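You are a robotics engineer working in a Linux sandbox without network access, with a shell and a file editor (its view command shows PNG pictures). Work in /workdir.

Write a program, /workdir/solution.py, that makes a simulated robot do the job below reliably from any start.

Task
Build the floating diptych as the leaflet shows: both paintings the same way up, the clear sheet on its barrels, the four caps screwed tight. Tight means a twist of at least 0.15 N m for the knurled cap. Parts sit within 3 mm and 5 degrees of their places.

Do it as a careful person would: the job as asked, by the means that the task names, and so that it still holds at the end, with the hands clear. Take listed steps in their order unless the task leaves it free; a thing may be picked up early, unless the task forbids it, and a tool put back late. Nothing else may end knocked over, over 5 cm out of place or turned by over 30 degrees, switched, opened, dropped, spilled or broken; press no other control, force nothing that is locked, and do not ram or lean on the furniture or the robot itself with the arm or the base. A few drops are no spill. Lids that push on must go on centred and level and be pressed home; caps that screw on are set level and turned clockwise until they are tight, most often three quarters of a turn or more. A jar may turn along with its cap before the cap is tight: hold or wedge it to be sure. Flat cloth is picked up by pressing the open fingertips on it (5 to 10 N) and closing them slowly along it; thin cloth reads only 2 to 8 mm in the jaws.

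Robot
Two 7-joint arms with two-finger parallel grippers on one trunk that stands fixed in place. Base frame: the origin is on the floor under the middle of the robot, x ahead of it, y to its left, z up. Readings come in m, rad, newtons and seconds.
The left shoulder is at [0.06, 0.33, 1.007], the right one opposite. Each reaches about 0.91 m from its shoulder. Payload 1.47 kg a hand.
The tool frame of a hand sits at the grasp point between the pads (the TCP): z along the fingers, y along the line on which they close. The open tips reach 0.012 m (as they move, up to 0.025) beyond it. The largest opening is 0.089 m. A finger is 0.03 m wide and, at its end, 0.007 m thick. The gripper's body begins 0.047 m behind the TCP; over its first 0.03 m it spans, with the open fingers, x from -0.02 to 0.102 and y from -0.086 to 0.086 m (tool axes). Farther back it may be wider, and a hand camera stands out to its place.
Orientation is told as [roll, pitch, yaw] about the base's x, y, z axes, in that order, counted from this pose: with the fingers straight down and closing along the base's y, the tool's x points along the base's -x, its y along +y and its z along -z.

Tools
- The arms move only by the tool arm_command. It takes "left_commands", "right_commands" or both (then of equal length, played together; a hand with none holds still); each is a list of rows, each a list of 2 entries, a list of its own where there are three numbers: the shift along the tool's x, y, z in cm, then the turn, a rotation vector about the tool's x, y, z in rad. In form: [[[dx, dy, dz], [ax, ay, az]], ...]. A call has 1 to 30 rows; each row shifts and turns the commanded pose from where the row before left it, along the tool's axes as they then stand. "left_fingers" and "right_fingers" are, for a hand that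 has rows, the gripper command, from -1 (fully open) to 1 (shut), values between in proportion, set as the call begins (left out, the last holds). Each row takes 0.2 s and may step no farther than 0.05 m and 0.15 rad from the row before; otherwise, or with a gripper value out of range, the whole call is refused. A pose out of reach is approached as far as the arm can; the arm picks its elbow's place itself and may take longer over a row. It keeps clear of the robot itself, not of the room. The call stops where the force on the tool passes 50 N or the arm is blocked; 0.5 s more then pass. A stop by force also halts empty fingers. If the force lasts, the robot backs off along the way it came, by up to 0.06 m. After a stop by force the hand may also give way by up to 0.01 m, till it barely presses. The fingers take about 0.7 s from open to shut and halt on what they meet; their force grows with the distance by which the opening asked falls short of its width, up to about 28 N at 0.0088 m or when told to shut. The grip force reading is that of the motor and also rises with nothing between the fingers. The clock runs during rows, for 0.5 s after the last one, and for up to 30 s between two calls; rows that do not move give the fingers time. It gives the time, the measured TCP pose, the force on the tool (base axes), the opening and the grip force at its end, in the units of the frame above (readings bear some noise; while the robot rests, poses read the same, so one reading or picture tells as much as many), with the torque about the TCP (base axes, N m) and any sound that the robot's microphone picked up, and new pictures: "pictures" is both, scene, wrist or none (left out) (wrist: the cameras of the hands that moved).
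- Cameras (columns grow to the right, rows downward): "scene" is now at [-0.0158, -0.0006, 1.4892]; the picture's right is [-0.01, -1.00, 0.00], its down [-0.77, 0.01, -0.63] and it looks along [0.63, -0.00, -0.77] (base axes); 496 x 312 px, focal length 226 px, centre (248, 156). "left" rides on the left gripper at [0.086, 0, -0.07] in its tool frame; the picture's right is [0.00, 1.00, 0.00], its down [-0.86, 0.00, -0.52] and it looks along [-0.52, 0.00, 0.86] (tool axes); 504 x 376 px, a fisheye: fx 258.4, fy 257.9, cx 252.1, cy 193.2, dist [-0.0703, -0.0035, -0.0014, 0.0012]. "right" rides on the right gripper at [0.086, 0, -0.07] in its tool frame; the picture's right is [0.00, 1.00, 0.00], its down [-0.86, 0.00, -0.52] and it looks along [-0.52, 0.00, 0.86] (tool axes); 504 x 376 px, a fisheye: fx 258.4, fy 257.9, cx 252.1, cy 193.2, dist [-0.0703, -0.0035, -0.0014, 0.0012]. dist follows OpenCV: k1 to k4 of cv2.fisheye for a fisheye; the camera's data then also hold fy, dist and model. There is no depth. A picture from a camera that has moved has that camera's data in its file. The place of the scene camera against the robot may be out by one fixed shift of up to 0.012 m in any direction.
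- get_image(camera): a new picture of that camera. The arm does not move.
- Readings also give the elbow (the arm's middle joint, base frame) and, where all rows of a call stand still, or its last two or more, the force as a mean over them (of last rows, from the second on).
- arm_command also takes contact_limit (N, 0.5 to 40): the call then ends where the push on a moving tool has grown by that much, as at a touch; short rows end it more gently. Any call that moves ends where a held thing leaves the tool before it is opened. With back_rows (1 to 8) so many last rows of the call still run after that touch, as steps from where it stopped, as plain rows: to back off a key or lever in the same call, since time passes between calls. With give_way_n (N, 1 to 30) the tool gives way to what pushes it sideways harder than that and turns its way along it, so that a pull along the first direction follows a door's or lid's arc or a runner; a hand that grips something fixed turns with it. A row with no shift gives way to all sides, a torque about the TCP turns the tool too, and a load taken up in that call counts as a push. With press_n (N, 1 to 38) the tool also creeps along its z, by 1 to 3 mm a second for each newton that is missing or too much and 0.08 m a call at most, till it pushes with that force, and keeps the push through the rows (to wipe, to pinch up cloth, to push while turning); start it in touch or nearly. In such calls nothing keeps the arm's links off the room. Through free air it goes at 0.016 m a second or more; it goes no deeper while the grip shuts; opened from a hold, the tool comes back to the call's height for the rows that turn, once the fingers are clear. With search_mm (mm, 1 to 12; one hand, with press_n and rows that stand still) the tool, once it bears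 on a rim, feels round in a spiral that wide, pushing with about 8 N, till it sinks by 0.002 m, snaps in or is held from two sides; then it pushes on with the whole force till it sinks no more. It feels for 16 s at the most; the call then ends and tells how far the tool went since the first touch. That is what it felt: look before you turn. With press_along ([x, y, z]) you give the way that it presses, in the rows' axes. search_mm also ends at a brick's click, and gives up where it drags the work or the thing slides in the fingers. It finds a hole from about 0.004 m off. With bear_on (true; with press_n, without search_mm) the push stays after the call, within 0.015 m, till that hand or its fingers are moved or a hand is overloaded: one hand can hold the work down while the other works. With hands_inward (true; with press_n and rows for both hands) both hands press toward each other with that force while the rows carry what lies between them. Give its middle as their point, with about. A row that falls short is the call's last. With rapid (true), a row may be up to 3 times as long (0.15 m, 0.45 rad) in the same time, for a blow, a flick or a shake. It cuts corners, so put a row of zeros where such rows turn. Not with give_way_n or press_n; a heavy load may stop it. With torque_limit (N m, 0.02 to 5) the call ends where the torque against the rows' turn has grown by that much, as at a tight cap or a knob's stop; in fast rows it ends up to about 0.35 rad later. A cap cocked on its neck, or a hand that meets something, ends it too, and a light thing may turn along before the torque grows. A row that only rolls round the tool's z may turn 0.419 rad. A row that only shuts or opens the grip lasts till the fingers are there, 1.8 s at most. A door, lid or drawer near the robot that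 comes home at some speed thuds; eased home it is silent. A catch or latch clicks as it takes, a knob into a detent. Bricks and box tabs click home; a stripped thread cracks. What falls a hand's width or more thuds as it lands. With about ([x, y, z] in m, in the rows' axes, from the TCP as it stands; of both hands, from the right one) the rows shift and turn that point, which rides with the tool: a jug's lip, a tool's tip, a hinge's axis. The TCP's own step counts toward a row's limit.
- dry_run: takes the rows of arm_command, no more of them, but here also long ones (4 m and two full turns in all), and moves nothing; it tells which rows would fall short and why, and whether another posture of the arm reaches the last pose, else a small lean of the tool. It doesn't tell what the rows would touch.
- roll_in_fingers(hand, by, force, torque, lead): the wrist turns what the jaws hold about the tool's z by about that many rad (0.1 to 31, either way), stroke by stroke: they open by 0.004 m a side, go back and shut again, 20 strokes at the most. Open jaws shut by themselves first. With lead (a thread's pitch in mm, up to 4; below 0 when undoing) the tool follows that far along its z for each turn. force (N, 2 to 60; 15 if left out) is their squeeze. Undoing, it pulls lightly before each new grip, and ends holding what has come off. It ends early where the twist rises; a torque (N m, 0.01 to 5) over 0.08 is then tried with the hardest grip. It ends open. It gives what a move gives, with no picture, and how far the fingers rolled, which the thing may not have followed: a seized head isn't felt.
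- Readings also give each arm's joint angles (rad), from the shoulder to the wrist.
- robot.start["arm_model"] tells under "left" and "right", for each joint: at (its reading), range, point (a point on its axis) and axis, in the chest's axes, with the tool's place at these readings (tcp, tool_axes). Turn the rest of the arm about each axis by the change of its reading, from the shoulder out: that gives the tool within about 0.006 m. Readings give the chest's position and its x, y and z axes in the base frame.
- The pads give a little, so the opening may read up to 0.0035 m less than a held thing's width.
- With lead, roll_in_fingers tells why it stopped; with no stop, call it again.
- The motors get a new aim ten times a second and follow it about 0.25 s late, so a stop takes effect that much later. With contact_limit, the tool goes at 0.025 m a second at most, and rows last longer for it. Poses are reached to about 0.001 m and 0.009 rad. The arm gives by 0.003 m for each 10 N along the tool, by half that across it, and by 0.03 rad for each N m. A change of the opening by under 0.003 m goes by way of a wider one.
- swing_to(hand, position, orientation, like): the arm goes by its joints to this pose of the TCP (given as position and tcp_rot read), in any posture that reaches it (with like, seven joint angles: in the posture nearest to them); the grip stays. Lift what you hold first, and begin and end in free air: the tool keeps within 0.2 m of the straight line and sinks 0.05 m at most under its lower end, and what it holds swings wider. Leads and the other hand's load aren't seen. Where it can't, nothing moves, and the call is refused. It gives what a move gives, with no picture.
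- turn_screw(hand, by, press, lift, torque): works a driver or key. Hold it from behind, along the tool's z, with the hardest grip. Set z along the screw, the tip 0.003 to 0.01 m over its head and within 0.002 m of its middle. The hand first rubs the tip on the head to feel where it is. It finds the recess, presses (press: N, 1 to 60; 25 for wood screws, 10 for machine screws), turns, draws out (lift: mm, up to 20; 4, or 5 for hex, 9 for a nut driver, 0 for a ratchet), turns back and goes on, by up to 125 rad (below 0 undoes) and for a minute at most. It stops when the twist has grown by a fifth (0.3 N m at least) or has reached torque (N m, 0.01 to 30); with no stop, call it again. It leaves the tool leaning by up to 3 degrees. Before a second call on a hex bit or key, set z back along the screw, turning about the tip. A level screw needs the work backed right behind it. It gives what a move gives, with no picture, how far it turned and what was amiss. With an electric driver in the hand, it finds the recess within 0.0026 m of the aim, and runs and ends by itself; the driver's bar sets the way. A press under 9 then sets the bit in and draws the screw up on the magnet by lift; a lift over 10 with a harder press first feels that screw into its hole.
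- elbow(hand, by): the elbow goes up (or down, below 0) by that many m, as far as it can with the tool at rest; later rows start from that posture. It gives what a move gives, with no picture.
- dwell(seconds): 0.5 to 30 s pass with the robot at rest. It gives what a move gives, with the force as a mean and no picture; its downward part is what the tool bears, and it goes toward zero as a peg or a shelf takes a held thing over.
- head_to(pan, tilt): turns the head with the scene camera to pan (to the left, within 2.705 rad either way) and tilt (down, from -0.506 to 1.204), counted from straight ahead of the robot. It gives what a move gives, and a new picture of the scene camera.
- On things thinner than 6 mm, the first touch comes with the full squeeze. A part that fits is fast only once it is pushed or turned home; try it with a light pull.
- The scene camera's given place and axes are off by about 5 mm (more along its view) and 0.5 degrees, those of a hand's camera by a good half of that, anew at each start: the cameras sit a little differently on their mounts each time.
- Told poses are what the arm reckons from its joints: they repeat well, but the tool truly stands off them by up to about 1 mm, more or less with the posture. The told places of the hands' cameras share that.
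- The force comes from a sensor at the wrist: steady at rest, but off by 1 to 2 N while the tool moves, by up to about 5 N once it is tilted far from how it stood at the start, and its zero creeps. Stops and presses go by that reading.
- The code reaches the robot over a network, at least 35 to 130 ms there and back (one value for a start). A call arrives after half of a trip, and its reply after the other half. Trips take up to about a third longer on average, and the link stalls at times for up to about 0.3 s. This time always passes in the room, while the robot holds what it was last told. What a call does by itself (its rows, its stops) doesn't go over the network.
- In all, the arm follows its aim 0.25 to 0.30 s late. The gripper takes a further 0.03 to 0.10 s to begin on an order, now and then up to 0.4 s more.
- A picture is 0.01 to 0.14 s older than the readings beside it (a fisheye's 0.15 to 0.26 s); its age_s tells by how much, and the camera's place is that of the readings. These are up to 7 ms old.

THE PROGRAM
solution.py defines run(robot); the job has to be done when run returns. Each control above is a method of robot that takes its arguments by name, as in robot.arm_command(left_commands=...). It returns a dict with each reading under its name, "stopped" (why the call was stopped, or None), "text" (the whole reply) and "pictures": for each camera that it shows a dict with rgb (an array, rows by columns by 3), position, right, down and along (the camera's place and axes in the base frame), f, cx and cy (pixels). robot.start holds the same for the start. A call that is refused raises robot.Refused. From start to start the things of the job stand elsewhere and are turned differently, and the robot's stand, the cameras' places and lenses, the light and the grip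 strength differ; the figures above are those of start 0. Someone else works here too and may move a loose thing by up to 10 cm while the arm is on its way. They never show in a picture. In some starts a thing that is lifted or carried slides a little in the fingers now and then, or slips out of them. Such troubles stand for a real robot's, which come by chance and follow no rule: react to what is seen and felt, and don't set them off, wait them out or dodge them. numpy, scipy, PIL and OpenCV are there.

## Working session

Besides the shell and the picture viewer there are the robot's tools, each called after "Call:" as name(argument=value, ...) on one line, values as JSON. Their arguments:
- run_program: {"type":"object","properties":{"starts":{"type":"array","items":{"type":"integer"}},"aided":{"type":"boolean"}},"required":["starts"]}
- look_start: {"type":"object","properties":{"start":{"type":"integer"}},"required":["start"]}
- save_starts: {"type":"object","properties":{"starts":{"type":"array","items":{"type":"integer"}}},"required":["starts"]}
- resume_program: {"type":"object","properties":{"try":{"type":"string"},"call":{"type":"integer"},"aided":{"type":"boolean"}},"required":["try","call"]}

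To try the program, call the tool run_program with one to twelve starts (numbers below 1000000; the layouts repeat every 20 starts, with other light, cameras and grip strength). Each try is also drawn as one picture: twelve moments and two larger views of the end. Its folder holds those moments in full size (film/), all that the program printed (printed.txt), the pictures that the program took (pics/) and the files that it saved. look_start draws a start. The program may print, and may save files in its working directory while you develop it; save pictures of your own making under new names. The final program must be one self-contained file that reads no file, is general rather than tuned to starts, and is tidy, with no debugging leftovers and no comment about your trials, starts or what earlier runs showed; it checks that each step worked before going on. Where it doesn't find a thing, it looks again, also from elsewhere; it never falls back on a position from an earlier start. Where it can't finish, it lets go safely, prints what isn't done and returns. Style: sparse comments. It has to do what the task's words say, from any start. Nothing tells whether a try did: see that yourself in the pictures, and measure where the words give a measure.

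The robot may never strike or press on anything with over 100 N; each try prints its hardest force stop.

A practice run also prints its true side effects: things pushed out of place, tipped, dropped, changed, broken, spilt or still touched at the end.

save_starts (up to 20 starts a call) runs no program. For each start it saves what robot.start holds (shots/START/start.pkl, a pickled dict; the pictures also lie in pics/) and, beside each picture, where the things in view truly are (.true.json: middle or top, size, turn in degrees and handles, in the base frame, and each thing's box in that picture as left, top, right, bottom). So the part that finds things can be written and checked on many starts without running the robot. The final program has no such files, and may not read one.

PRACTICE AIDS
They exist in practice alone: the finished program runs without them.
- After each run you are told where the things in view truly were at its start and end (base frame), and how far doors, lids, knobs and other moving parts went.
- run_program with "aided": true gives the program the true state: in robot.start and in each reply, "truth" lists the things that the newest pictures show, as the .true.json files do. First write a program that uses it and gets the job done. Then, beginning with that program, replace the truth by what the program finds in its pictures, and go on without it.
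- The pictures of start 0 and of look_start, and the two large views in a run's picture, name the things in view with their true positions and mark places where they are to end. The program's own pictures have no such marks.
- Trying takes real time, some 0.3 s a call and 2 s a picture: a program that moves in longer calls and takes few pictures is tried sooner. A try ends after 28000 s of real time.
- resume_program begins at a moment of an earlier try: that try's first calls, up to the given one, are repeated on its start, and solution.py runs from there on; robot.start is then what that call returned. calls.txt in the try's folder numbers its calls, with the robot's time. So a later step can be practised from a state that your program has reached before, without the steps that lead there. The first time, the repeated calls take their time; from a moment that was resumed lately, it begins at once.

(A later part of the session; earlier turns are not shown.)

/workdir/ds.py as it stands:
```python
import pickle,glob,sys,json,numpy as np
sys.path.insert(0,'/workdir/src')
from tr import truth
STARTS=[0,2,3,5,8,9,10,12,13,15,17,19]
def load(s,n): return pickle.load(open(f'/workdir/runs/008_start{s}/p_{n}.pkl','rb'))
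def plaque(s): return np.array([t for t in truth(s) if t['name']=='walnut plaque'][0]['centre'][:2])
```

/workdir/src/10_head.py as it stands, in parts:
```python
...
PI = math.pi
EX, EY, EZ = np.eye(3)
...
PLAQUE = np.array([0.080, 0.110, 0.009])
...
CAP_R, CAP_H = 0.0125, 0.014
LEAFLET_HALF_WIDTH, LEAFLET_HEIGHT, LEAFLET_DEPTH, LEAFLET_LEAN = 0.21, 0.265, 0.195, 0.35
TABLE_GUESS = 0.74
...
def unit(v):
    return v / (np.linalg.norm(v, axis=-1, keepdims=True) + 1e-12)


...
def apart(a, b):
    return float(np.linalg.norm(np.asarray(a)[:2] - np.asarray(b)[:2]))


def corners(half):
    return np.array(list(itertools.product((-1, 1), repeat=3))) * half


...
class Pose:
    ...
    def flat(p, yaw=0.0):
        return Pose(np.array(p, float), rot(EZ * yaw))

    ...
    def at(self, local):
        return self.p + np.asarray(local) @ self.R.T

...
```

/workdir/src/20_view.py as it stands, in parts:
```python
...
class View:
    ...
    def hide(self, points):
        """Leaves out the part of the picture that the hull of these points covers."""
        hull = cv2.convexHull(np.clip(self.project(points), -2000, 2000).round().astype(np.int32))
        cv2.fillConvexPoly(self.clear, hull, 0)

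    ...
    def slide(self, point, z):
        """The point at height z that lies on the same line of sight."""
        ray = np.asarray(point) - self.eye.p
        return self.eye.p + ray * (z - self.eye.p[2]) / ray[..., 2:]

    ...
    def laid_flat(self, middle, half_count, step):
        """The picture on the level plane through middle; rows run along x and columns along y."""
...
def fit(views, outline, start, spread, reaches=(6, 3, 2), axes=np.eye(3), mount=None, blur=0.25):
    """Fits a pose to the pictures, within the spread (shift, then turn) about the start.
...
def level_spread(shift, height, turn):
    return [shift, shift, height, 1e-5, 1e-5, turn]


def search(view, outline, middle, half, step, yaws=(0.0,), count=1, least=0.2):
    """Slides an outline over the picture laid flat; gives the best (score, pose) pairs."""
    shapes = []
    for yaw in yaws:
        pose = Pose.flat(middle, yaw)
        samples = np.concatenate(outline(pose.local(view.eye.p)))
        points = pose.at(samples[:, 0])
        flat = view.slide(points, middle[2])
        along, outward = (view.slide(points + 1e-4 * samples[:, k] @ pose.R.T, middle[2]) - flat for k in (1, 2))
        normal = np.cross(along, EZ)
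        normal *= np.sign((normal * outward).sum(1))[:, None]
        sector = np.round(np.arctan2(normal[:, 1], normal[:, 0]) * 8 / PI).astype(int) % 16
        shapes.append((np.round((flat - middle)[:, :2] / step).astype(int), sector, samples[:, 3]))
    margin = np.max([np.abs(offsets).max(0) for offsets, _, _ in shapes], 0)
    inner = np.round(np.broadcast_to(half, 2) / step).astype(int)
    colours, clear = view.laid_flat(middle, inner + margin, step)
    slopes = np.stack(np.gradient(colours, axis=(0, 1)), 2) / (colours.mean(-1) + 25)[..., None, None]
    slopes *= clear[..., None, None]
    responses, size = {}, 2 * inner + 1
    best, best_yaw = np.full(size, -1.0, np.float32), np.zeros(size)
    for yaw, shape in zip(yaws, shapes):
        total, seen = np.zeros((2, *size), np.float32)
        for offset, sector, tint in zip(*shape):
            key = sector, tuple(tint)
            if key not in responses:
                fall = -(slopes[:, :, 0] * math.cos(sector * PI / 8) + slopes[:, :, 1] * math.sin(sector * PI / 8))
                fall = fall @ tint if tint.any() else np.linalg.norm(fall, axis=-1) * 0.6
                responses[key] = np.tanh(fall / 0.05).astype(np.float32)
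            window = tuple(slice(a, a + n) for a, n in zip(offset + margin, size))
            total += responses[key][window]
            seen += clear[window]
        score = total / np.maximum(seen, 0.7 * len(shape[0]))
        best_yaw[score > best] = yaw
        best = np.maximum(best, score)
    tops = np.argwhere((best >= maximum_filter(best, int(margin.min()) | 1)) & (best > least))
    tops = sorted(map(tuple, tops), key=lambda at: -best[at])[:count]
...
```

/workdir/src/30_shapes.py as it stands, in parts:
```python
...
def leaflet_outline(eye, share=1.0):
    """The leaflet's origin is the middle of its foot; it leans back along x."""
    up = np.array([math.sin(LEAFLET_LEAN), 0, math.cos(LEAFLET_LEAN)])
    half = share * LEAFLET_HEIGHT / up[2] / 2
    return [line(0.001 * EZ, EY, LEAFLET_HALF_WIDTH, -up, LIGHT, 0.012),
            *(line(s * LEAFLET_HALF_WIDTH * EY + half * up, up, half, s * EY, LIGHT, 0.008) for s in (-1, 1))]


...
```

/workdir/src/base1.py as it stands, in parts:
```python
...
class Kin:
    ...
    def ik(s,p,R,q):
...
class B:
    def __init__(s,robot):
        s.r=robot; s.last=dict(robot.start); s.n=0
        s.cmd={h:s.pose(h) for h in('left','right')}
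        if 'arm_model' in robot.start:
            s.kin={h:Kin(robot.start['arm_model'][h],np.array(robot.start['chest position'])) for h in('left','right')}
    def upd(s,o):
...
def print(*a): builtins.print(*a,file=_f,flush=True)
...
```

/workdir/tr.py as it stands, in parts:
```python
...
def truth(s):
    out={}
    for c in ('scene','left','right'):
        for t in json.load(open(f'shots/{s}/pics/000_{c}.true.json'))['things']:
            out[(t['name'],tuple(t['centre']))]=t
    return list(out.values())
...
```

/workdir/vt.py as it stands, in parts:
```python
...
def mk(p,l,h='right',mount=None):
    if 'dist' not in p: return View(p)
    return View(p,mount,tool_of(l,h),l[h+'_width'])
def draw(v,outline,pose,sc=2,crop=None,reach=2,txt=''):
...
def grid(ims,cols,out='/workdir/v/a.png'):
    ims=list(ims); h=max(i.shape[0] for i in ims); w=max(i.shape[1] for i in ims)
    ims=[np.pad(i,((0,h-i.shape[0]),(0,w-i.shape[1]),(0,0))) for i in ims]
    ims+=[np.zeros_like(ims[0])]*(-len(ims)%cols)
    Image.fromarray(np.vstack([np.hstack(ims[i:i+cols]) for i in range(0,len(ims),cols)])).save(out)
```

```bash
cd /workdir && sed -i 's/0.265, 0.195, 0.35/0.265, 0.195, 0.48/' src/10_head.py && cat > t6.py <<'EOF'
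from vt import *
import time
M=pickle.load(open('mounts.pkl','rb'))
K={'painting':(painting_outline,0.0075,np.arange(36)*PI/36,0.002),'barrel':(barrel_outline,0.011,(0.0,),0.0015),'cap':(cap_outline,0.007,(0.0,),0.002),'lying':(lying_barrel_outline,0.00925,np.arange(12)*PI/12,0.002)}
def kind(t):
    n=t['name'].split()[1]
    return 'lying' if n=='barrel' and t['tilt']>45 else n
tm=0
for s in STARTS:
    P=Pose.flat([*plaque(s),0.767]); parts=[t for t in truth(s) if t['name'].split()[1] in('painting','barrel','cap')]
    v=mk(*load(s,'head'))
    L=search(v,lambda e:leaflet_outline(e,0.3),P.p+[0.2,0,-0.027],(0.15,0.25),0.005,np.arange(-6,7)*0.05,2,0.1)[0][1]
    sv=[mk(*load(s,f'sv{k}'),'right',M[s,'right']) for k in range(3)]
    L=fit(sv,leaflet_outline,L,level_spread(0.02,1e-5,0.05),(10,6,3,2)).pose
    best={i:[] for i in range(len(parts))}; fp={k:[] for k in K}
    for v in sv:
        v.hide(P.at(corners(PLAQUE+0.002)-EZ*0.009)); v.hide(L.at([[x,y,z] for y in(-0.213,0.213) for x,z in((-0.003,0),(0.138,0.265))]))
        for k,(ol,hz,yaws,step) in K.items():
            t0=time.time()
            c=v.eye.p*[1,1,0]+[0,0.06,0.745+hz]
            for sc,pose in search(v,ol,c,0.26,step,yaws,8,0.2):
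                if pose.p[0]<P.p[0]-0.25: continue
                f=fit([v],ol,pose,level_spread(0.004,0.003,0.1),(3,2))
                d=[apart(v.slide(t['centre'],pose.p[2]),pose.p) for t in parts]; i=int(np.argmin(d))
                if d[i]<0.008 and kind(parts[i])==k: best[i].append('%.2f/%.2f'%(sc,f.share))
                elif not(d[i]<0.05 and kind(parts[i])=='painting') and not(k=='lying' and d[i]<0.025): fp[k].append((round(sc,2),round(f.share,2),kind(parts[i])[0] if d[i]<0.02 else ''))
            tm+=time.time()-t0
    print(s,' | '.join(kind(t)[0]+' '+(max(best[i]) if best[i] else 'MISS')+'x%d'%len(best[i]) for i,t in sorted(enumerate(parts),key=lambda a:kind(a[1]))))
    print('    FP',{k[0]:sorted(v,reverse=True)[:2] for k,v in fp.items()})
print(tm/36)
EOF
python t6.py
```

```text
0 b 0.95/1.00x2 | b 0.42/1.00x1 | b 1.00/1.00x2 | c 1.00/0.70x1 | c 0.99/0.72x2 | c 1.00/1.00x2 | c 1.00/0.75x3 | l 0.84/0.62x2 | p MISSx0 | p 0.81/1.00x3
    FP {'p': [(0.42, 0.5, ''), (0.27, 0.35, '')], 'b': [(1.0, 0.35, 'b'), (0.63, 0.35, 'c')], 'c': [(0.71, 0.42, 'b'), (0.63, 0.42, 'b')], 'l': [(0.62, 0.42, ''), (0.62, 0.27, '')]}
2 b 0.99/1.00x1 | b MISSx0 | b MISSx0 | b 1.00/1.00x1 | c 1.00/0.93x1 | c 1.00/1.00x2 | c 1.00/1.00x3 | c 1.00/1.00x2 | p 0.63/1.00x2 | p 0.44/0.67x2
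    FP {'p': [(0.3, 0.45, ''), (0.23, 0.33, '')], 'b': [(1.0, 0.3, 'b'), (0.99, 1.0, 'b')], 'c': [(1.0, 0.65, 'c'), (0.71, 0.68, 'b')], 'l': [(0.65, 0.5, ''), (0.64, 0.55, '')]}
3 b 1.00/1.00x1 | b MISSx0 | b 1.00/1.00x3 | c 1.00/1.00x3 | c 0.97/0.68x2 | c 1.00/1.00x1 | c 1.00/0.65x2 | l 0.98/0.92x2 | p 0.71/1.00x2 | p MISSx0
    FP {'p': [(0.38, 0.47, ''), (0.27, 0.35, '')], 'b': [(0.98, 0.33, 'b'), (0.59, 0.42, 'l')], 'c': [(0.68, 0.62, 'b'), (0.68, 0.33, 'b')], 'l': [(0.63, 0.21, '')]}
5 b 1.00/1.00x1 | b MISSx0 | b 0.95/1.00x1 | b 1.00/1.00x1 | c 1.00/1.00x3 | c 1.00/0.97x2 | c 0.99/0.80x1 | c 1.00/0.88x3 | p 0.59/0.99x1 | p 0.67/1.00x2
    FP {'p': [(0.36, 0.44, ''), (0.29, 0.51, '')], 'b': [(1.0, 0.33, 'b'), (1.0, 0.28, 'b')], 'c': [(0.63, 0.47, 'c'), (0.61, 0.5, 'b')], 'l': [(0.7, 0.65, ''), (0.64, 0.38, '')]}
8 b 1.00/1.00x1 | b MISSx0 | b 1.00/1.00x1 | b 1.00/1.00x2 | c 1.00/0.68x2 | c 1.00/1.00x2 | c 1.00/0.68x1 | c 1.00/1.00x2 | p 0.63/1.00x2 | p 0.69/0.96x1
    FP {'p': [(0.29, 0.34, ''), (0.28, 0.39, '')], 'b': [(1.0, 0.34, 'b'), (1.0, 0.25, 'b')], 'c': [(0.58, 0.4, 'b'), (0.56, 0.38, 'b')], 'l': [(0.72, 0.6, ''), (0.59, 0.58, '')]}
9 b MISSx0 | b MISSx0 | b 0.99/1.00x1 | b 1.00/1.00x2 | c 1.00/0.87x3 | c 1.00/1.00x2 | c 1.00/0.70x1 | c 1.00/0.70x2 | p MISSx0 | p 0.71/1.00x2
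    FP {'p': [(0.28, 0.37, ''), (0.28, 0.35, '')], 'b': [(1.0, 0.6, 'b'), (1.0, 0.27, 'b')], 'c': [(0.75, 0.53, 'b'), (0.64, 0.25, 'b')], 'l': [(0.63, 0.5, ''), (0.61, 0.46, '')]}
10 b 1.00/1.00x1 | b 0.99/0.40x2 | b 1.00/1.00x1 | b 0.46/1.00x1 | c 1.00/1.00x2 | c 1.00/0.85x2 | c 1.00/0.78x2 | c 1.00/0.65x2 | p 0.56/1.00x2 | p 0.53/1.00x2
    FP {'p': [(0.42, 0.76, ''), (0.28, 0.51, '')], 'b': [(1.0, 1.0, 'b'), (0.97, 0.45, 'b')], 'c': [(0.63, 0.38, 'b'), (0.42, 0.45, '')], 'l': [(0.65, 0.78, ''), (0.65, 0.71, '')]}
12 b 0.96/1.00x1 | b 1.00/1.00x2 | b 1.00/1.00x2 | c 1.00/1.00x2 | c 1.00/1.00x2 | c 1.00/0.68x2 | c 0.99/0.75x2 | l 0.94/0.42x2 | p 0.50/1.00x2 | p 0.48/1.00x1
    FP {'p': [(0.23, 0.35, ''), (0.23, 0.31, '')], 'b': [(0.61, 0.4, 'l'), (0.58, 0.42, 'l')], 'c': [(0.78, 0.42, 'b'), (0.65, 0.4, 'b')], 'l': [(0.68, 0.67, ''), (0.56, 0.5, '')]}
13 b 1.00/1.00x2 | b 1.00/0.28x1 | b 0.99/1.00x2 | b 1.00/1.00x2 | c 1.00/0.65x3 | c 1.00/0.62x1 | c 1.00/0.65x1 | c 1.00/0.75x1 | p 0.45/0.81x1 | p 0.65/0.95x2
    FP {'p': [(0.35, 0.51, ''), (0.31, 0.6, '')], 'b': [(1.0, 0.4, 'b'), (0.53, 0.33, '')], 'c': [(0.73, 0.42, ''), (0.66, 0.5, 'b')], 'l': [(0.73, 0.5, ''), (0.73, 0.42, '')]}
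15 b 1.00/1.00x1 | b MISSx0 | b 1.00/1.00x1 | b 1.00/1.00x1 | c 1.00/1.00x2 | c 1.00/0.72x1 | c 1.00/1.00x2 | c 1.00/1.00x2 | p 0.62/1.00x1 | p 0.58/0.99x1
    FP {'p': [(0.31, 0.91, ''), (0.28, 0.75, '')], 'b': [(1.0, 0.42, 'b'), (1.0, 0.33, 'b')], 'c': [(1.0, 0.62, 'c'), (0.8, 0.38, 'b')], 'l': [(0.84, 0.46, ''), (0.68, 0.54, '')]}
17 b 0.97/1.00x1 | b 1.00/1.00x2 | b MISSx0 | b 1.00/1.00x1 | c 1.00/0.65x1 | c 1.00/0.72x1 | c 1.00/0.88x2 | c 1.00/1.00x3 | p 0.33/0.54x2 | p 0.63/0.94x2
    FP {'p': [(0.3, 0.43, ''), (0.24, 0.35, '')], 'b': [(1.0, 0.42, 'b'), (0.99, 0.4, 'b')], 'c': [(0.69, 0.33, 'c'), (0.68, 0.55, 'b')], 'l': [(0.56, 0.46, '')]}
19 b MISSx0 | b 1.00/1.00x1 | b MISSx0 | c 1.00/0.72x2 | c 0.99/0.68x2 | c 1.00/0.65x3 | c 1.00/1.00x2 | l 0.98/0.50x1 | p 0.59/1.00x1 | p 0.62/1.00x1
    FP {'p': [(0.29, 0.49, ''), (0.28, 0.45, '')], 'b': [(1.0, 1.0, 'b'), (1.0, 0.35, 'b')], 'c': [(0.99, 0.8, 'c'), (0.79, 0.47, 'b')], 'l': []}
0.5412825544675192
```

```bash
cd /workdir && python - <<'EOF'
s=open('src/20_view.py').read()
s=s.replace('''def search(view, outline, middle, half, step, yaws=(0.0,), count=1, least=0.2):
    """Slides an outline over the picture laid flat; gives the best (score, pose) pairs."""
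    shapes = []
''','''def search(view, outline, middle, half, step, yaws=(0.0,), count=1, least=0.15, top=0.0):
    """Slides an outline over the picture, laid flat at top over middle; gives (score, pose) pairs."""
    shapes, level = [], middle + EZ * top
''')
s=s.replace('flat = view.slide(points, middle[2])','flat = view.slide(points, level[2])').replace('@ pose.R.T, middle[2]) - flat','@ pose.R.T, level[2]) - flat').replace('view.laid_flat(middle, inner + margin, step)','view.laid_flat(level, inner + margin, step)')
s=s.replace('np.tanh(fall / 0.05).astype(np.float32)','(fall / (np.abs(fall) + 0.03)).astype(np.float32)')
open('src/20_view.py','w').write(s)
EOF
cat > t7.py <<'EOF'
from vt import *
M=pickle.load(open('mounts.pkl','rb'))
K={'painting':(painting_outline,0.0075,np.arange(36)*PI/36,0.0015),'barrel':(barrel_outline,0.011,(0.0,),0.001),'cap':(cap_outline,0.007,(0.0,),0.001),'lying':(lying_barrel_outline,0.00925,np.arange(12)*PI/12,0.001)}
def kind(t):
    n=t['name'].split()[1]
    return 'lying' if n=='barrel' and t['tilt']>45 else n
E={k:[] for k in K}; ims=[]
for s in STARTS:
    for j in range(10):
        try: p,l=load(s,f'o{j}')
        except: continue
        t=l['aim']; k=kind(t); ol,hz,yaws,step=K[k]; v=mk(p,l,'right',M[s,'right']); c=np.array(t['centre'])
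        r=search(v,ol,c,0.02,step,yaws,1,0.0,top=hz*(k in('painting','barrel')))
        sp={'painting':[0.01]*3+[0.2,0.2,0.1],'lying':level_spread(0.004,1e-5,0.2)}.get(k,level_spread(0.004,0.01,1e-5))
        f=fit([v],ol,r[0][1],sp,(6,4,3,2,2) if k=='painting' else (3,2,2))
        e=(f.pose.p-c)*1000; e0=(v.slide(f.pose.p,c[2])-c)*1000
        if t['tilt']<3: E[k].append(np.r_[e,e0[:2],f.share,r[0][0],f.pose.tilt*57])
        if t['tilt']>=3 or f.share<0.8 or abs(e[2])>3:
            print(s,j,k,t['tilt'],e,'tilt %.1f sh %.2f sc %.2f'%(f.pose.tilt*57.3,f.share,r[0][0]),'yaw %.0f'%((math.degrees(f.pose.yaw)-t['yaw']+90+90)%180-90))
            ims.append(draw(v,ol,f.pose,2 if k!='painting' else 1,45 if k!='painting' else 90,txt=f'{s} {j}'))
for k,e in E.items():
    if e: print(k,len(e),np.mean(e,0),np.std(e,0),np.min(e,0)[5:7])
grid(ims,8)
EOF
python t7.py
```

```text
0 1 cap 32 [-0.17 -1.66  1.  ] tilt 0.0 sh 0.78 sc 0.86 yaw 51
0 2 barrel 0 [1.51 1.08 4.56] tilt 0.0 sh 1.00 sc 0.88 yaw 89
0 3 lying 90 [ 0.62 -0.26 -0.  ] tilt 0.0 sh 0.54 sc 0.75 yaw 0
0 4 barrel 0 [ 1.11 -1.13  3.92] tilt 0.0 sh 1.00 sc 0.86 yaw -74
0 5 cap 0 [-0.2  -2.11 -1.77] tilt 0.0 sh 0.72 sc 0.82 yaw -62
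0 6 cap 33 [-0.51 -2.22 -5.88] tilt 0.0 sh 0.57 sc 0.83 yaw -29
0 8 barrel 0 [-0.92  1.43  3.38] tilt 0.0 sh 1.00 sc 0.87 yaw -55
2 0 barrel 0 [-0.45  1.55  4.26] tilt 0.0 sh 1.00 sc 0.87 yaw -47
2 1 barrel 0 [-0.04  2.23  4.62] tilt 0.0 sh 1.00 sc 0.84 yaw 65
2 4 barrel 0 [ 2.47 -1.91  4.65] tilt 0.0 sh 1.00 sc 0.91 yaw 26
2 8 painting 7 [ 0.72 -0.24  1.31] tilt 6.8 sh 1.00 sc 0.36 yaw -1
2 9 cap 0 [ 1.56 -2.12  6.22] tilt 0.0 sh 0.80 sc 0.77 yaw -50
3 1 barrel 0 [-2.56  3.96  5.7 ] tilt 0.0 sh 0.97 sc 0.85 yaw 28
3 2 cap 30 [ 2.04 -7.5  -8.88] tilt 0.0 sh 0.80 sc 0.86 yaw 75
3 5 cap 35 [-1.98  4.39 -6.3 ] tilt 0.0 sh 0.90 sc 0.90 yaw -14
3 6 lying 90 [ 1.18  0.98 -0.  ] tilt 0.0 sh 0.75 sc 0.61 yaw -1
3 7 barrel 0 [2.96 1.99 5.38] tilt 0.0 sh 1.00 sc 0.91 yaw -47
5 0 barrel 0 [-2.28  1.93  6.5 ] tilt 0.0 sh 1.00 sc 0.91 yaw 1
5 3 barrel 0 [0.33 2.09 5.53] tilt 0.0 sh 1.00 sc 0.84 yaw -24
5 6 cap 33 [0.07 1.13 5.8 ] tilt 0.0 sh 0.42 sc 0.54 yaw 63
5 7 barrel 0 [ 1.93 -0.19  4.98] tilt 0.0 sh 1.00 sc 0.88 yaw 5
5 9 barrel 0 [1.71 1.57 6.55] tilt 0.0 sh 1.00 sc 0.87 yaw 5
8 0 barrel 0 [-1.78  3.89  4.61] tilt 0.0 sh 1.00 sc 0.86 yaw -52
8 3 barrel 0 [1.57 2.97 4.62] tilt 0.0 sh 1.00 sc 0.89 yaw -52
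8 4 painting 7 [-0.21  0.68  0.54] tilt 7.0 sh 1.00 sc 0.46 yaw 0
8 8 barrel 0 [ 1.91 -0.07  3.31] tilt 0.0 sh 1.00 sc 0.88 yaw -38
8 9 barrel 0 [ 0.36 -2.17  4.11] tilt 0.0 sh 1.00 sc 0.91 yaw -18
9 0 painting 0 [-0.66  1.23  3.52] tilt 0.7 sh 0.99 sc 0.56 yaw -0
9 1 barrel 0 [-0.39  3.29  6.63] tilt 0.0 sh 1.00 sc 0.86 yaw -19
9 2 barrel 0 [2.8  0.52 5.8 ] tilt 0.0 sh 0.93 sc 0.77 yaw -83
9 4 barrel 0 [ 0.75 -3.08  7.04] tilt 0.0 sh 1.00 sc 0.90 yaw 1
9 7 barrel 0 [2.42 0.21 6.07] tilt 0.0 sh 1.00 sc 0.86 yaw 68
9 8 cap 32 [-0.15  3.05 -2.82] tilt 0.0 sh 0.70 sc 0.84 yaw 19
9 9 cap 28 [ 1.8   3.42 -2.07] tilt 0.0 sh 0.82 sc 0.87 yaw -71
10 1 barrel 0 [-0.8   2.11  3.65] tilt 0.0 sh 1.00 sc 0.85 yaw -48
10 5 barrel 0 [2.09 0.19 3.05] tilt 0.0 sh 1.00 sc 0.80 yaw 70
10 8 barrel 0 [ 0.66 -2.69  3.43] tilt 0.0 sh 1.00 sc 0.86 yaw 41
10 9 barrel 0 [ 0.52 -1.74  5.69] tilt 0.0 sh 1.00 sc 0.90 yaw -0
12 8 lying 90 [ 1.83 -1.24 -0.  ] tilt 0.0 sh 0.71 sc 0.72 yaw -1
13 0 barrel 0 [-1.85  1.94  4.15] tilt 0.0 sh 1.00 sc 0.90 yaw 73
13 2 barrel 0 [-0.51  2.5   3.85] tilt 0.0 sh 1.00 sc 0.86 yaw -24
13 4 painting 10 [0.14 4.28 2.87] tilt 1.8 sh 0.70 sc 0.43 yaw 1
13 5 barrel 0 [1.45 1.8  4.04] tilt 0.0 sh 1.00 sc 0.80 yaw -44
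13 6 barrel 0 [0.53 2.59 3.91] tilt 0.0 sh 1.00 sc 0.87 yaw 32
13 7 painting 7 [-0.5   1.14 -0.36] tilt 7.3 sh 1.00 sc 0.41 yaw 0
15 0 barrel 0 [-1.36  1.91  4.43] tilt 0.0 sh 1.00 sc 0.89 yaw -64
15 3 barrel 0 [-1.5   1.52  4.84] tilt 0.0 sh 1.00 sc 0.91 yaw -20
15 5 barrel 0 [2.49 2.21 4.18] tilt 0.0 sh 1.00 sc 0.91 yaw -26
15 9 barrel 0 [ 0.43 -3.61  3.68] tilt 0.0 sh 1.00 sc 0.92 yaw 12
17 1 barrel 0 [-0.32  1.79  3.33] tilt 0.0 sh 0.97 sc 0.88 yaw -29
17 3 barrel 0 [2.28 1.55 4.51] tilt 0.0 sh 1.00 sc 0.88 yaw -67
17 4 painting 17 [-0.02  0.06  0.41] tilt 16.4 sh 1.00 sc 0.26 yaw 1
17 5 painting 15 [0.79 5.17 1.59] tilt 2.7 sh 0.58 sc 0.35 yaw 2
17 7 barrel 0 [0.09 1.53 3.48] tilt 0.0 sh 1.00 sc 0.85 yaw -61
17 9 barrel 0 [ 2.42 -1.12  4.17] tilt 0.0 sh 1.00 sc 0.85 yaw -13
19 0 barrel 0 [ 0.14 -1.82  7.05] tilt 0.0 sh 1.00 sc 0.92 yaw -11
19 1 painting 0 [ 1.3  -0.42  3.07] tilt 0.4 sh 1.00 sc 0.41 yaw -1
19 3 barrel 0 [ 2.57 -2.65  5.53] tilt 0.0 sh 1.00 sc 0.93 yaw -85
19 4 cap 0 [ 0.28 -0.74  3.79] tilt 0.0 sh 1.00 sc 0.88 yaw -63
19 5 cap 33 [-2.   -2.02 -3.96] tilt 0.0 sh 0.60 sc 0.83 yaw 65
19 6 cap 39 [-0.08 -3.01 -5.09] tilt 0.0 sh 0.47 sc 0.64 yaw 3
19 7 lying 90 [-0.38 -1.76  0.  ] tilt 0.0 sh 0.75 sc 0.60 yaw -4
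19 9 barrel 0 [1.03 2.65 5.29] tilt 0.0 sh 1.00 sc 0.88 yaw -53
painting 18 [0.26 0.49 1.42 0.13 0.08 0.99 0.59 0.54] [0.64 0.84 1.42 0.59 1.07 0.03 0.08 0.18] [0.87 0.41]
barrel 44 [ 0.82  0.68  4.41  0.19 -0.33  0.99  0.87  0.  ] [1.53 1.94 1.37 0.71 0.93 0.02 0.04 0.  ] [0.88 0.72]
cap 39 [ 0.2  -0.39 -0.11  0.1  -0.09  0.88  0.85  0.  ] [0.58 0.99 1.76 0.62 1.08 0.05 0.02 0.  ] [0.72 0.77]
```

View /workdir/v/a.png

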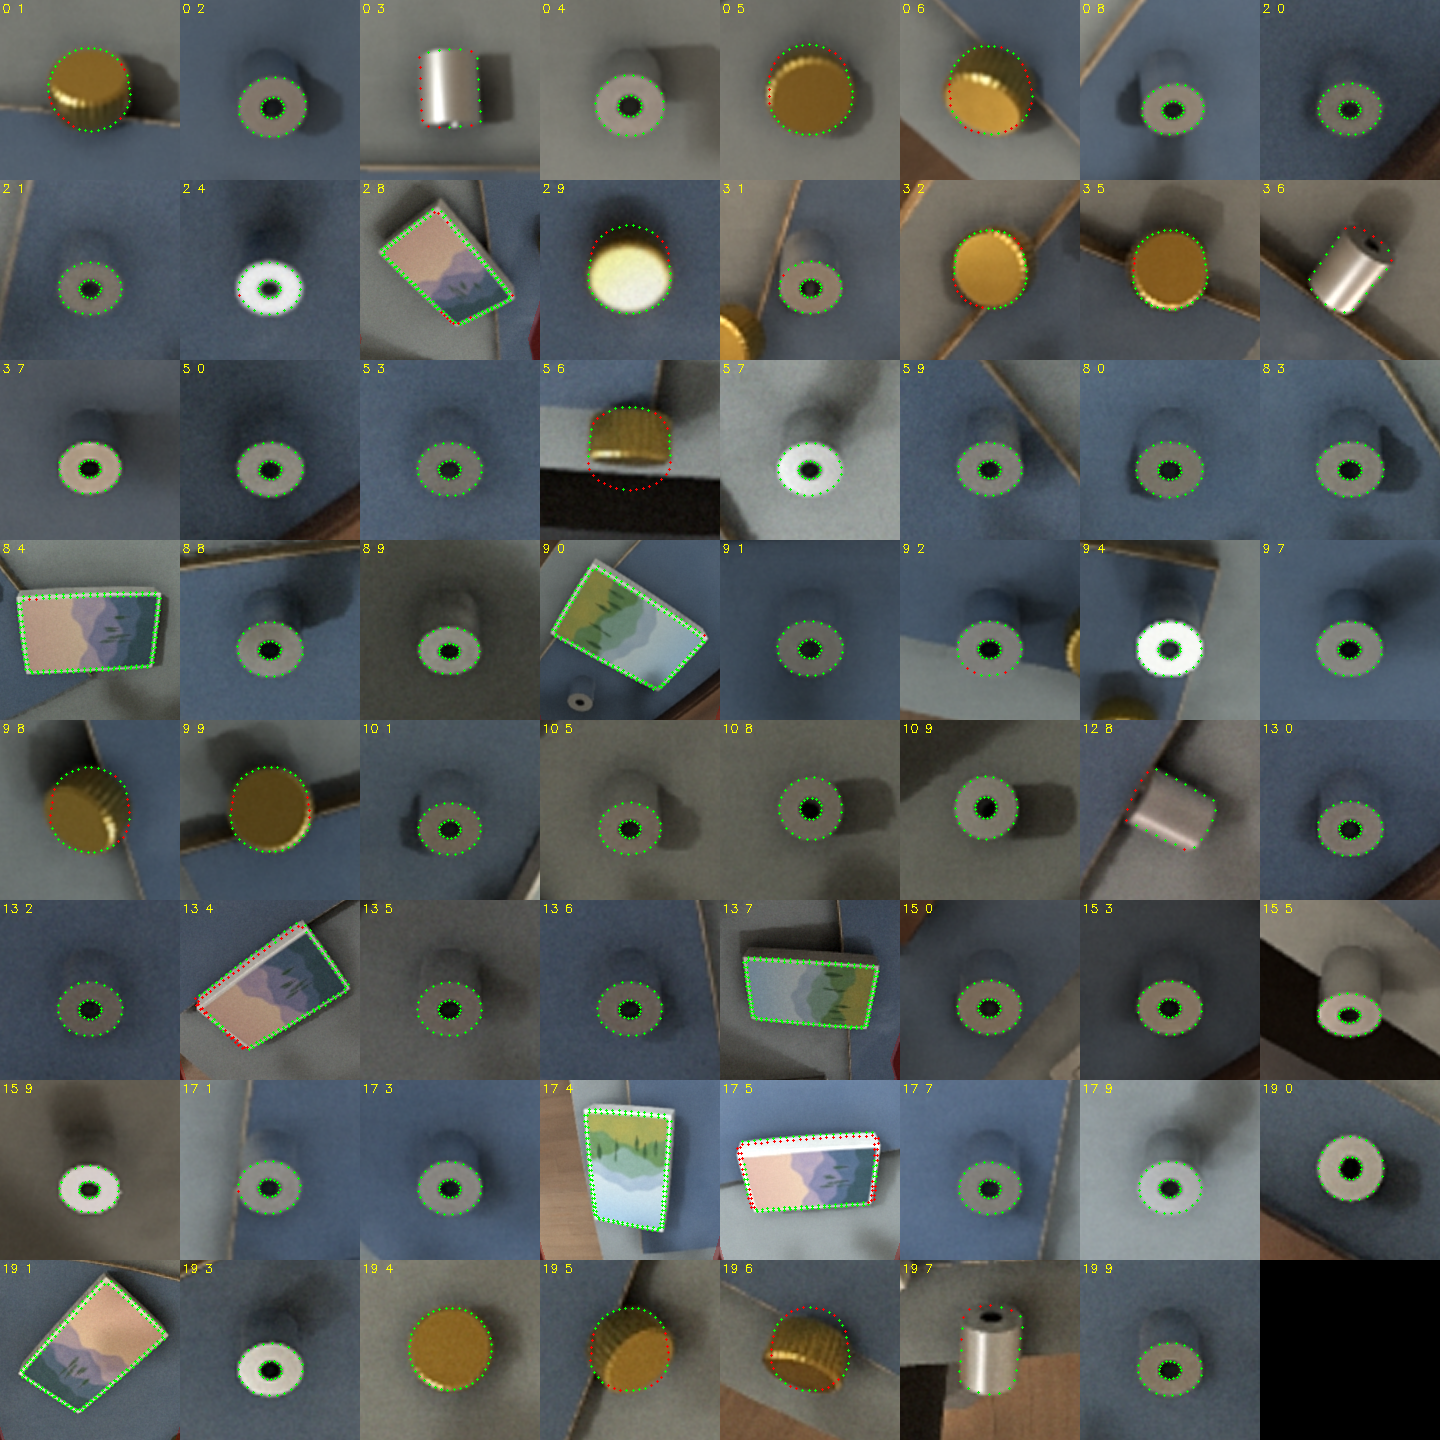

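```bash
cd /workdir && cat > t8.py <<'EOF'
import os; os.chdir('/workdir')
from vt import *
src=open('src/base1.py').read(); ns={}; exec(src[:src.index('class B')],ns); Kin=ns['Kin']
st=pickle.load(open('shots/0/start.pkl','rb'))
print(np.array(st['arm_model']['right']['range']).T, np.array(st['arm_model']['right']['point'])[:2],st['chest position'])
K={h:Kin(st['arm_model'][h],np.array(st['chest position'])) for h in('left','right')}
def span(h,p,R):
    sh=K[h].P[1]; w=p-0.247*R[:,2]; d=sh-w; perp=d-R[:,2]*(d@R[:,2]); return np.linalg.norm(w+0.076*unit(perp)-sh)
for s in range(20):
    S=np.array([t for t in truth(s) if 'clear' in t['name']][0]['centre']); P=np.r_[plaque(s),0.767]
    out=[]
    for h,side in(('right',-1),('left',1)):
      for C in (S+[0,0,0.03],P+[0,0,0.03]):
        z=np.array([0,-side,-1])/2**.5; R=np.stack([EX,np.cross(z,EX),z],1); p=C+[0,side*0.092,0]-z*0.0254
        sh=K[h].P[0]; az=math.atan2(p[1]-sh[1],p[0]-sh[0])
        q,e=K[h].ik(p,R,[az*K[h].A[0][2],0,0,2,0,1.2,0]); out.append('%.3f e%.0f'%(span(h,p,R),e*1000))
    st_=[ '%.2f/%.2f'%tuple(apart(P+u,K[h].P[0]) for h in('right','left')) for u in STUDS]
    print(s,S[:2],out,st_)
EOF
python t8.py
```

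```text
[[-3.05 -2.02 -3.05 -0.05 -3.05 -1.66 -3.05]
 [ 3.05  2.06  3.05  3.16  3.05  3.11  3.05]] [[ 0.06 -0.33  0.  ]
 [ 0.06 -0.33  0.  ]] [0.0, -0.0, 1.007]
0 [0.62 0.32] ['0.603 e0', '0.503 e0', '0.557 e0', '0.500 e0'] ['0.77/0.67', '0.69/0.75', '0.68/0.56', '0.58/0.65']
1 [0.53 0.42] ['0.593 e0', '0.430 e0', '0.531 e0', '0.405 e0'] ['0.76/0.55', '0.64/0.61', '0.68/0.43', '0.55/0.51']
2 [0.57 0.32] ['0.563 e0', '0.454 e0', '0.513 e0', '0.450 e0'] ['0.73/0.62', '0.64/0.71', '0.64/0.51', '0.53/0.61']
3 [0.47 0.32] ['0.486 e0', '0.355 e0', '0.429 e0', '0.350 e0'] ['0.65/0.53', '0.55/0.63', '0.57/0.43', '0.45/0.54']
4 [0.53 0.32] ['0.524 e0', '0.404 e0', '0.471 e0', '0.400 e0'] ['0.69/0.58', '0.59/0.67', '0.60/0.47', '0.49/0.58']
5 [0.42 0.42] ['0.529 e0', '0.339 e0', '0.460 e0', '0.307 e0'] ['0.69/0.45', '0.56/0.53', '0.63/0.34', '0.48/0.44']
6 [0.47 0.42] ['0.560 e0', '0.384 e0', '0.494 e0', '0.356 e0'] ['0.73/0.50', '0.60/0.57', '0.65/0.38', '0.51/0.47']
7 [0.42 0.42] ['0.529 e0', '0.339 e0', '0.460 e0', '0.307 e0'] ['0.69/0.45', '0.56/0.53', '0.63/0.34', '0.48/0.44']
8 [0.42 0.37] ['0.490 e0', '0.319 e0', '0.424 e0', '0.300 e0'] ['0.66/0.47', '0.53/0.56', '0.58/0.36', '0.44/0.47']
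9 [0.53 0.27] ['0.493 e0', '0.400 e0', '0.445 e0', '0.406 e0'] ['0.66/0.60', '0.57/0.70', '0.57/0.50', '0.47/0.61']
10 [0.57 0.42] ['0.628 e0', '0.477 e0', '0.569 e0', '0.455 e0'] ['0.80/0.60', '0.69/0.66', '0.71/0.48', '0.59/0.55']
11 [0.57 0.42] ['0.628 e0', '0.477 e0', '0.569 e0', '0.455 e0'] ['0.80/0.60', '0.69/0.66', '0.71/0.48', '0.59/0.55']
12 [0.57 0.42] ['0.628 e0', '0.477 e0', '0.569 e0', '0.455 e0'] ['0.80/0.60', '0.69/0.66', '0.71/0.48', '0.59/0.55']
13 [0.53 0.32] ['0.524 e0', '0.404 e0', '0.471 e0', '0.400 e0'] ['0.69/0.58', '0.59/0.67', '0.60/0.47', '0.49/0.58']
14 [0.53 0.37] ['0.557 e0', '0.415 e0', '0.499 e0', '0.400 e0'] ['0.73/0.56', '0.62/0.64', '0.64/0.45', '0.52/0.54']
15 [0.42 0.42] ['0.529 e0', '0.339 e0', '0.460 e0', '0.307 e0'] ['0.69/0.45', '0.56/0.53', '0.63/0.34', '0.48/0.44']
16 [0.57 0.27] ['0.534 e0', '0.450 e0', '0.490 e0', '0.455 e0'] ['0.70/0.64', '0.62/0.74', '0.61/0.54', '0.51/0.65']
17 [0.53 0.32] ['0.524 e0', '0.404 e0', '0.471 e0', '0.400 e0'] ['0.69/0.58', '0.59/0.67', '0.60/0.47', '0.49/0.58']
18 [0.53 0.42] ['0.593 e0', '0.430 e0', '0.531 e0', '0.405 e0'] ['0.76/0.55', '0.64/0.61', '0.68/0.43', '0.55/0.51']
19 [0.57 0.32] ['0.563 e0', '0.454 e0', '0.513 e0', '0.450 e0'] ['0.73/0.62', '0.64/0.71', '0.64/0.51', '0.53/0.61']
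```

```bash
cd /workdir && grep -n "EXTRA" runs/007_start7/log.txt runs/007_start7/printed.txt 2>/dev/null | cut -c1-520 | head -5; grep -h " e \[" runs/007_start7/log.txt runs/007_start7/printed.txt 2>/dev/null | cut -c1-230 | sed -n '1,14p;40,48p'
```

```text
runs/007_start7/log.txt:5:   EXTRA ["stopped in row 8 (right hand): the force on the tool changed by as much as was asked; the commanded pose now lies on the row's line, as far along as the tool got"]
runs/007_start7/log.txt:7:   EXTRA ['fingers rolled: 12.008', 'strokes: 6']
runs/007_start7/log.txt:10:   EXTRA ['fingers rolled: 7.732', 'strokes: 6', 'stopped: the twist at the wrist rose to the torque asked for']
runs/007_start7/log.txt:16:   EXTRA ["stopped in row 8 (right hand): the force on the tool changed by as much as was asked; the commanded pose now lies on the row's line, as far along as the tool got"]
runs/007_start7/log.txt:18:   EXTRA ['fingers rolled: 12.008', 'strokes: 5']
at t 162.7 p [0.4065, -0.2112, 0.7776] e [-0.5 -0.2  0.2] [2. 0. 2.] F [-0.4, -0.3, 0.8] T [0.04, -0.07, -0.02] w 0.0443 0.0 q [-0.14  0.06  0.46  2.63 -0.06  0.46  0.37]
grip t 164.4 p [0.4065, -0.2112, 0.7778] e [-0.5 -0.2  0.4] [2. 0. 2.] F [-0.3, 0.2, 1.3] T [0.02, -0.06, -0.02] w 0.0248 18.9 q [-0.14  0.06  0.46  2.63 -0.06  0.46  0.37]
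over t 170.0 p [0.4944, 0.2097, 0.8362] e [-0.6 -0.3 -0.2] [-2. -0.  2.] F [-0.6, 0.1, 0.5] T [-0.01, -0.1, -0.01] w 0.0248 18.7 q [ 0.64  1.01  0.51  0.96 -0.45  1.26  1.07]
set t 172.2 p [0.4941, 0.2103, 0.8249] e [-0.9  0.3 -0. ] [-2.  2.  2.] F [-0.8, 0.0, 1.2] T [0.03, -0.11, -0.01] w 0.0251 18.8 q [ 0.64  1.03  0.5   0.98 -0.45  1.24  1.08]
roll t 221.1 p [0.4946, 0.2104, 0.8224] e [-0.4  0.4 -2.5] [-22.   5. 568.] F [-0.5, -0.3, 0.7] T [0.04, -0.08, 0.0] w 0.0383 0.1 q [ 0.77  1.01  0.25  0.94 -0.24  1.23  0.43]
roll t 268.4 p [0.4957, 0.2108, 0.8221] e [ 0.7  0.8 -2.8] [-18.  -1. 170.] F [-0.1, -0.4, 0.6] T [0.05, -0.02, 0.0] w 0.0383 0.0 q [ 0.84  1.    0.12  0.95 -0.12  1.21  0.78]
at t 277.3 p [0.2248, -0.0576, 0.7669] e [-1.2  0.4 -1.5] [ 3. -1. -2.] F [-0.1, -0.2, 0.6] T [0.03, -0.01, 0.0] w 0.0451 0.1 q [ 0.8  -0.04  0.24  2.79  0.03  0.38  1.01]
grip t 279.1 p [0.2248, -0.0577, 0.7668] e [-1.2  0.3 -1.6] [ 3. -1. -2.] F [0.0, -0.3, 0.6] T [0.03, 0.01, 0.0] w 0.0251 18.2 q [ 0.8  -0.04  0.23  2.8   0.03  0.38  1.01]
over t 283.5 p [0.4939, 0.0295, 0.8355] e [-1.1 -0.5 -0.9] [ 4. -2. -2.] F [-0.1, -0.2, 0.0] T [0.02, -0.01, -0.01] w 0.0251 17.6 q [ 0.65  0.46  0.05  1.82 -0.03  0.86  0.71]
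set t 285.9 p [0.4934, 0.0297, 0.8227] e [-1.6 -0.3 -0. ] [ 4. -0. -2.] F [0.5, 0.2, -1.5] T [0.05, 0.0, 0.0] w 0.0251 17.0 q [ 0.65  0.48  0.05  1.83 -0.03  0.83  0.71]
roll t 326.6 p [0.4937, 0.0281, 0.8222] e [-1.3 -1.9 -0.5] [-1.000e+00 -6.000e+00 -2.587e+03] F [0.2, -0.4, 0.6] T [0.05, 0.04, -0.01] w 0.0383 0.0 q [ 1.12  0.53 -0.49  1.82  0.32  0.87  3.07]
roll t 372.6 p [0.4939, 0.0285, 0.8211] e [-1.1 -1.5 -1.6] [  -1.   -2. -721.] F [0.2, -0.7, 0.7] T [0.09, 0.05, -0.01] w 0.0383 0.0 q [ 0.78  0.48 -0.1   1.83  0.06  0.83  1.37]
at t 382.3 p [0.3173, -0.2414, 0.7777] e [ 0.3 -1.4  0.3] [ 2. -2.  4.] F [0.2, -0.7, 0.8] T [0.1, 0.03, -0.01] w 0.0443 0.0 q [ 0.48 -0.24 -0.18  2.95 -0.1   0.43  0.4 ]
grip t 384.1 p [0.3172, -0.2415, 0.7776] e [ 0.2 -1.5  0.2] [ 2. -2.  4.] F [0.1, -0.6, 1.0] T [0.09, 0.03, -0.01] w 0.0251 19.1 q [ 0.48 -0.24 -0.18  2.95 -0.1   0.43  0.4 ]
turn t 456.6 p [0.3755, 0.2094, 0.8183] e [ 0.2  0.  -1.3] [   -0.    -0. -1596.] F [-0.8, -1.7, 3.7] T [0.14, -0.02, 0.0] w 0.0251 18.9 q [ 1.16  0.69 -0.15  1.51  0.12  0.95  2.57]
turn t 464.3 p [0.3744, 0.2097, 0.8181] e [-1.1  0.3 -0.2] [   0.    2. -400.] F [-2.8, 0.3, 3.0] T [0.11, -0.01, 0.03] w 0.0248 18.1 q [ 0.98  0.68  0.08  1.51 -0.06  0.95  1.48]
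turn t 465.7 p [0.3747, 0.21, 0.8181] e [-0.8  0.6 -0.2] [   1.    2. -798.] F [-1.2, 0.6, 4.1] T [0.12, 0.06, 0.05] w 0.0248 17.6 q [1.04 0.68 0.   1.51 0.   0.95 1.84]
turn t 467.1 p [0.3753, 0.2102, 0.8183] e [-0.2  0.8  0. ] [ 1.0e+00  2.0e+00 -1.2e+03] F [-1.2, 1.5, 2.7] T [0.14, 0.03, 0.04] w 0.0248 17.8 q [ 1.1   0.68 -0.08  1.51  0.06  0.95  2.21]
turn t 468.5 p [0.3756, 0.2101, 0.8183] e [0.1 0.7 0. ] [    0.     3. -1603.] F [-1.6, 0.8, 4.4] T [0.11, 0.03, 0.04] w 0.0248 18.1 q [ 1.16  0.69 -0.15  1.51  0.12  0.95  2.57]
turn t 477.1 p [0.3755, 0.2094, 0.8181] e [-0.1 -0.7 -0.2] [  -0.   -2. -402.] F [-0.1, 0.6, 0.7] T [0.18, 0.01, -0.01] w 0.0251 18.7 q [ 0.99  0.68  0.07  1.51 -0.06  0.95  1.48]
turn t 478.5 p [0.3755, 0.2094, 0.8181] e [-0.1 -0.7 -0.2] [  -1.   -2. -798.] F [-0.3, -1.2, 3.2] T [0.11, 0.0, 0.01] w 0.0251 18.4 q [ 1.04  0.68 -0.    1.51  0.    0.95  1.84]
turn t 480.1 p [0.3755, 0.2094, 0.8181] e [-0.1 -0.7 -0.2] [ 1.000e+00 -4.000e+00 -1.198e+03] F [0.0, -0.9, 3.2] T [0.11, 0.19, 0.06] w 0.0251 19.2 q [ 1.1   0.68 -0.08  1.51  0.06  0.95  2.21]
turn t 481.5 p [0.3756, 0.2094, 0.8181] e [ 0.  -0.7 -0.2] [   -0.    -0. -1599.] F [-0.4, -1.4, 3.6] T [0.15, 0.01, 0.01] w 0.0251 18.1 q [ 1.16  0.69 -0.16  1.51  0.12  0.95  2.57]
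```

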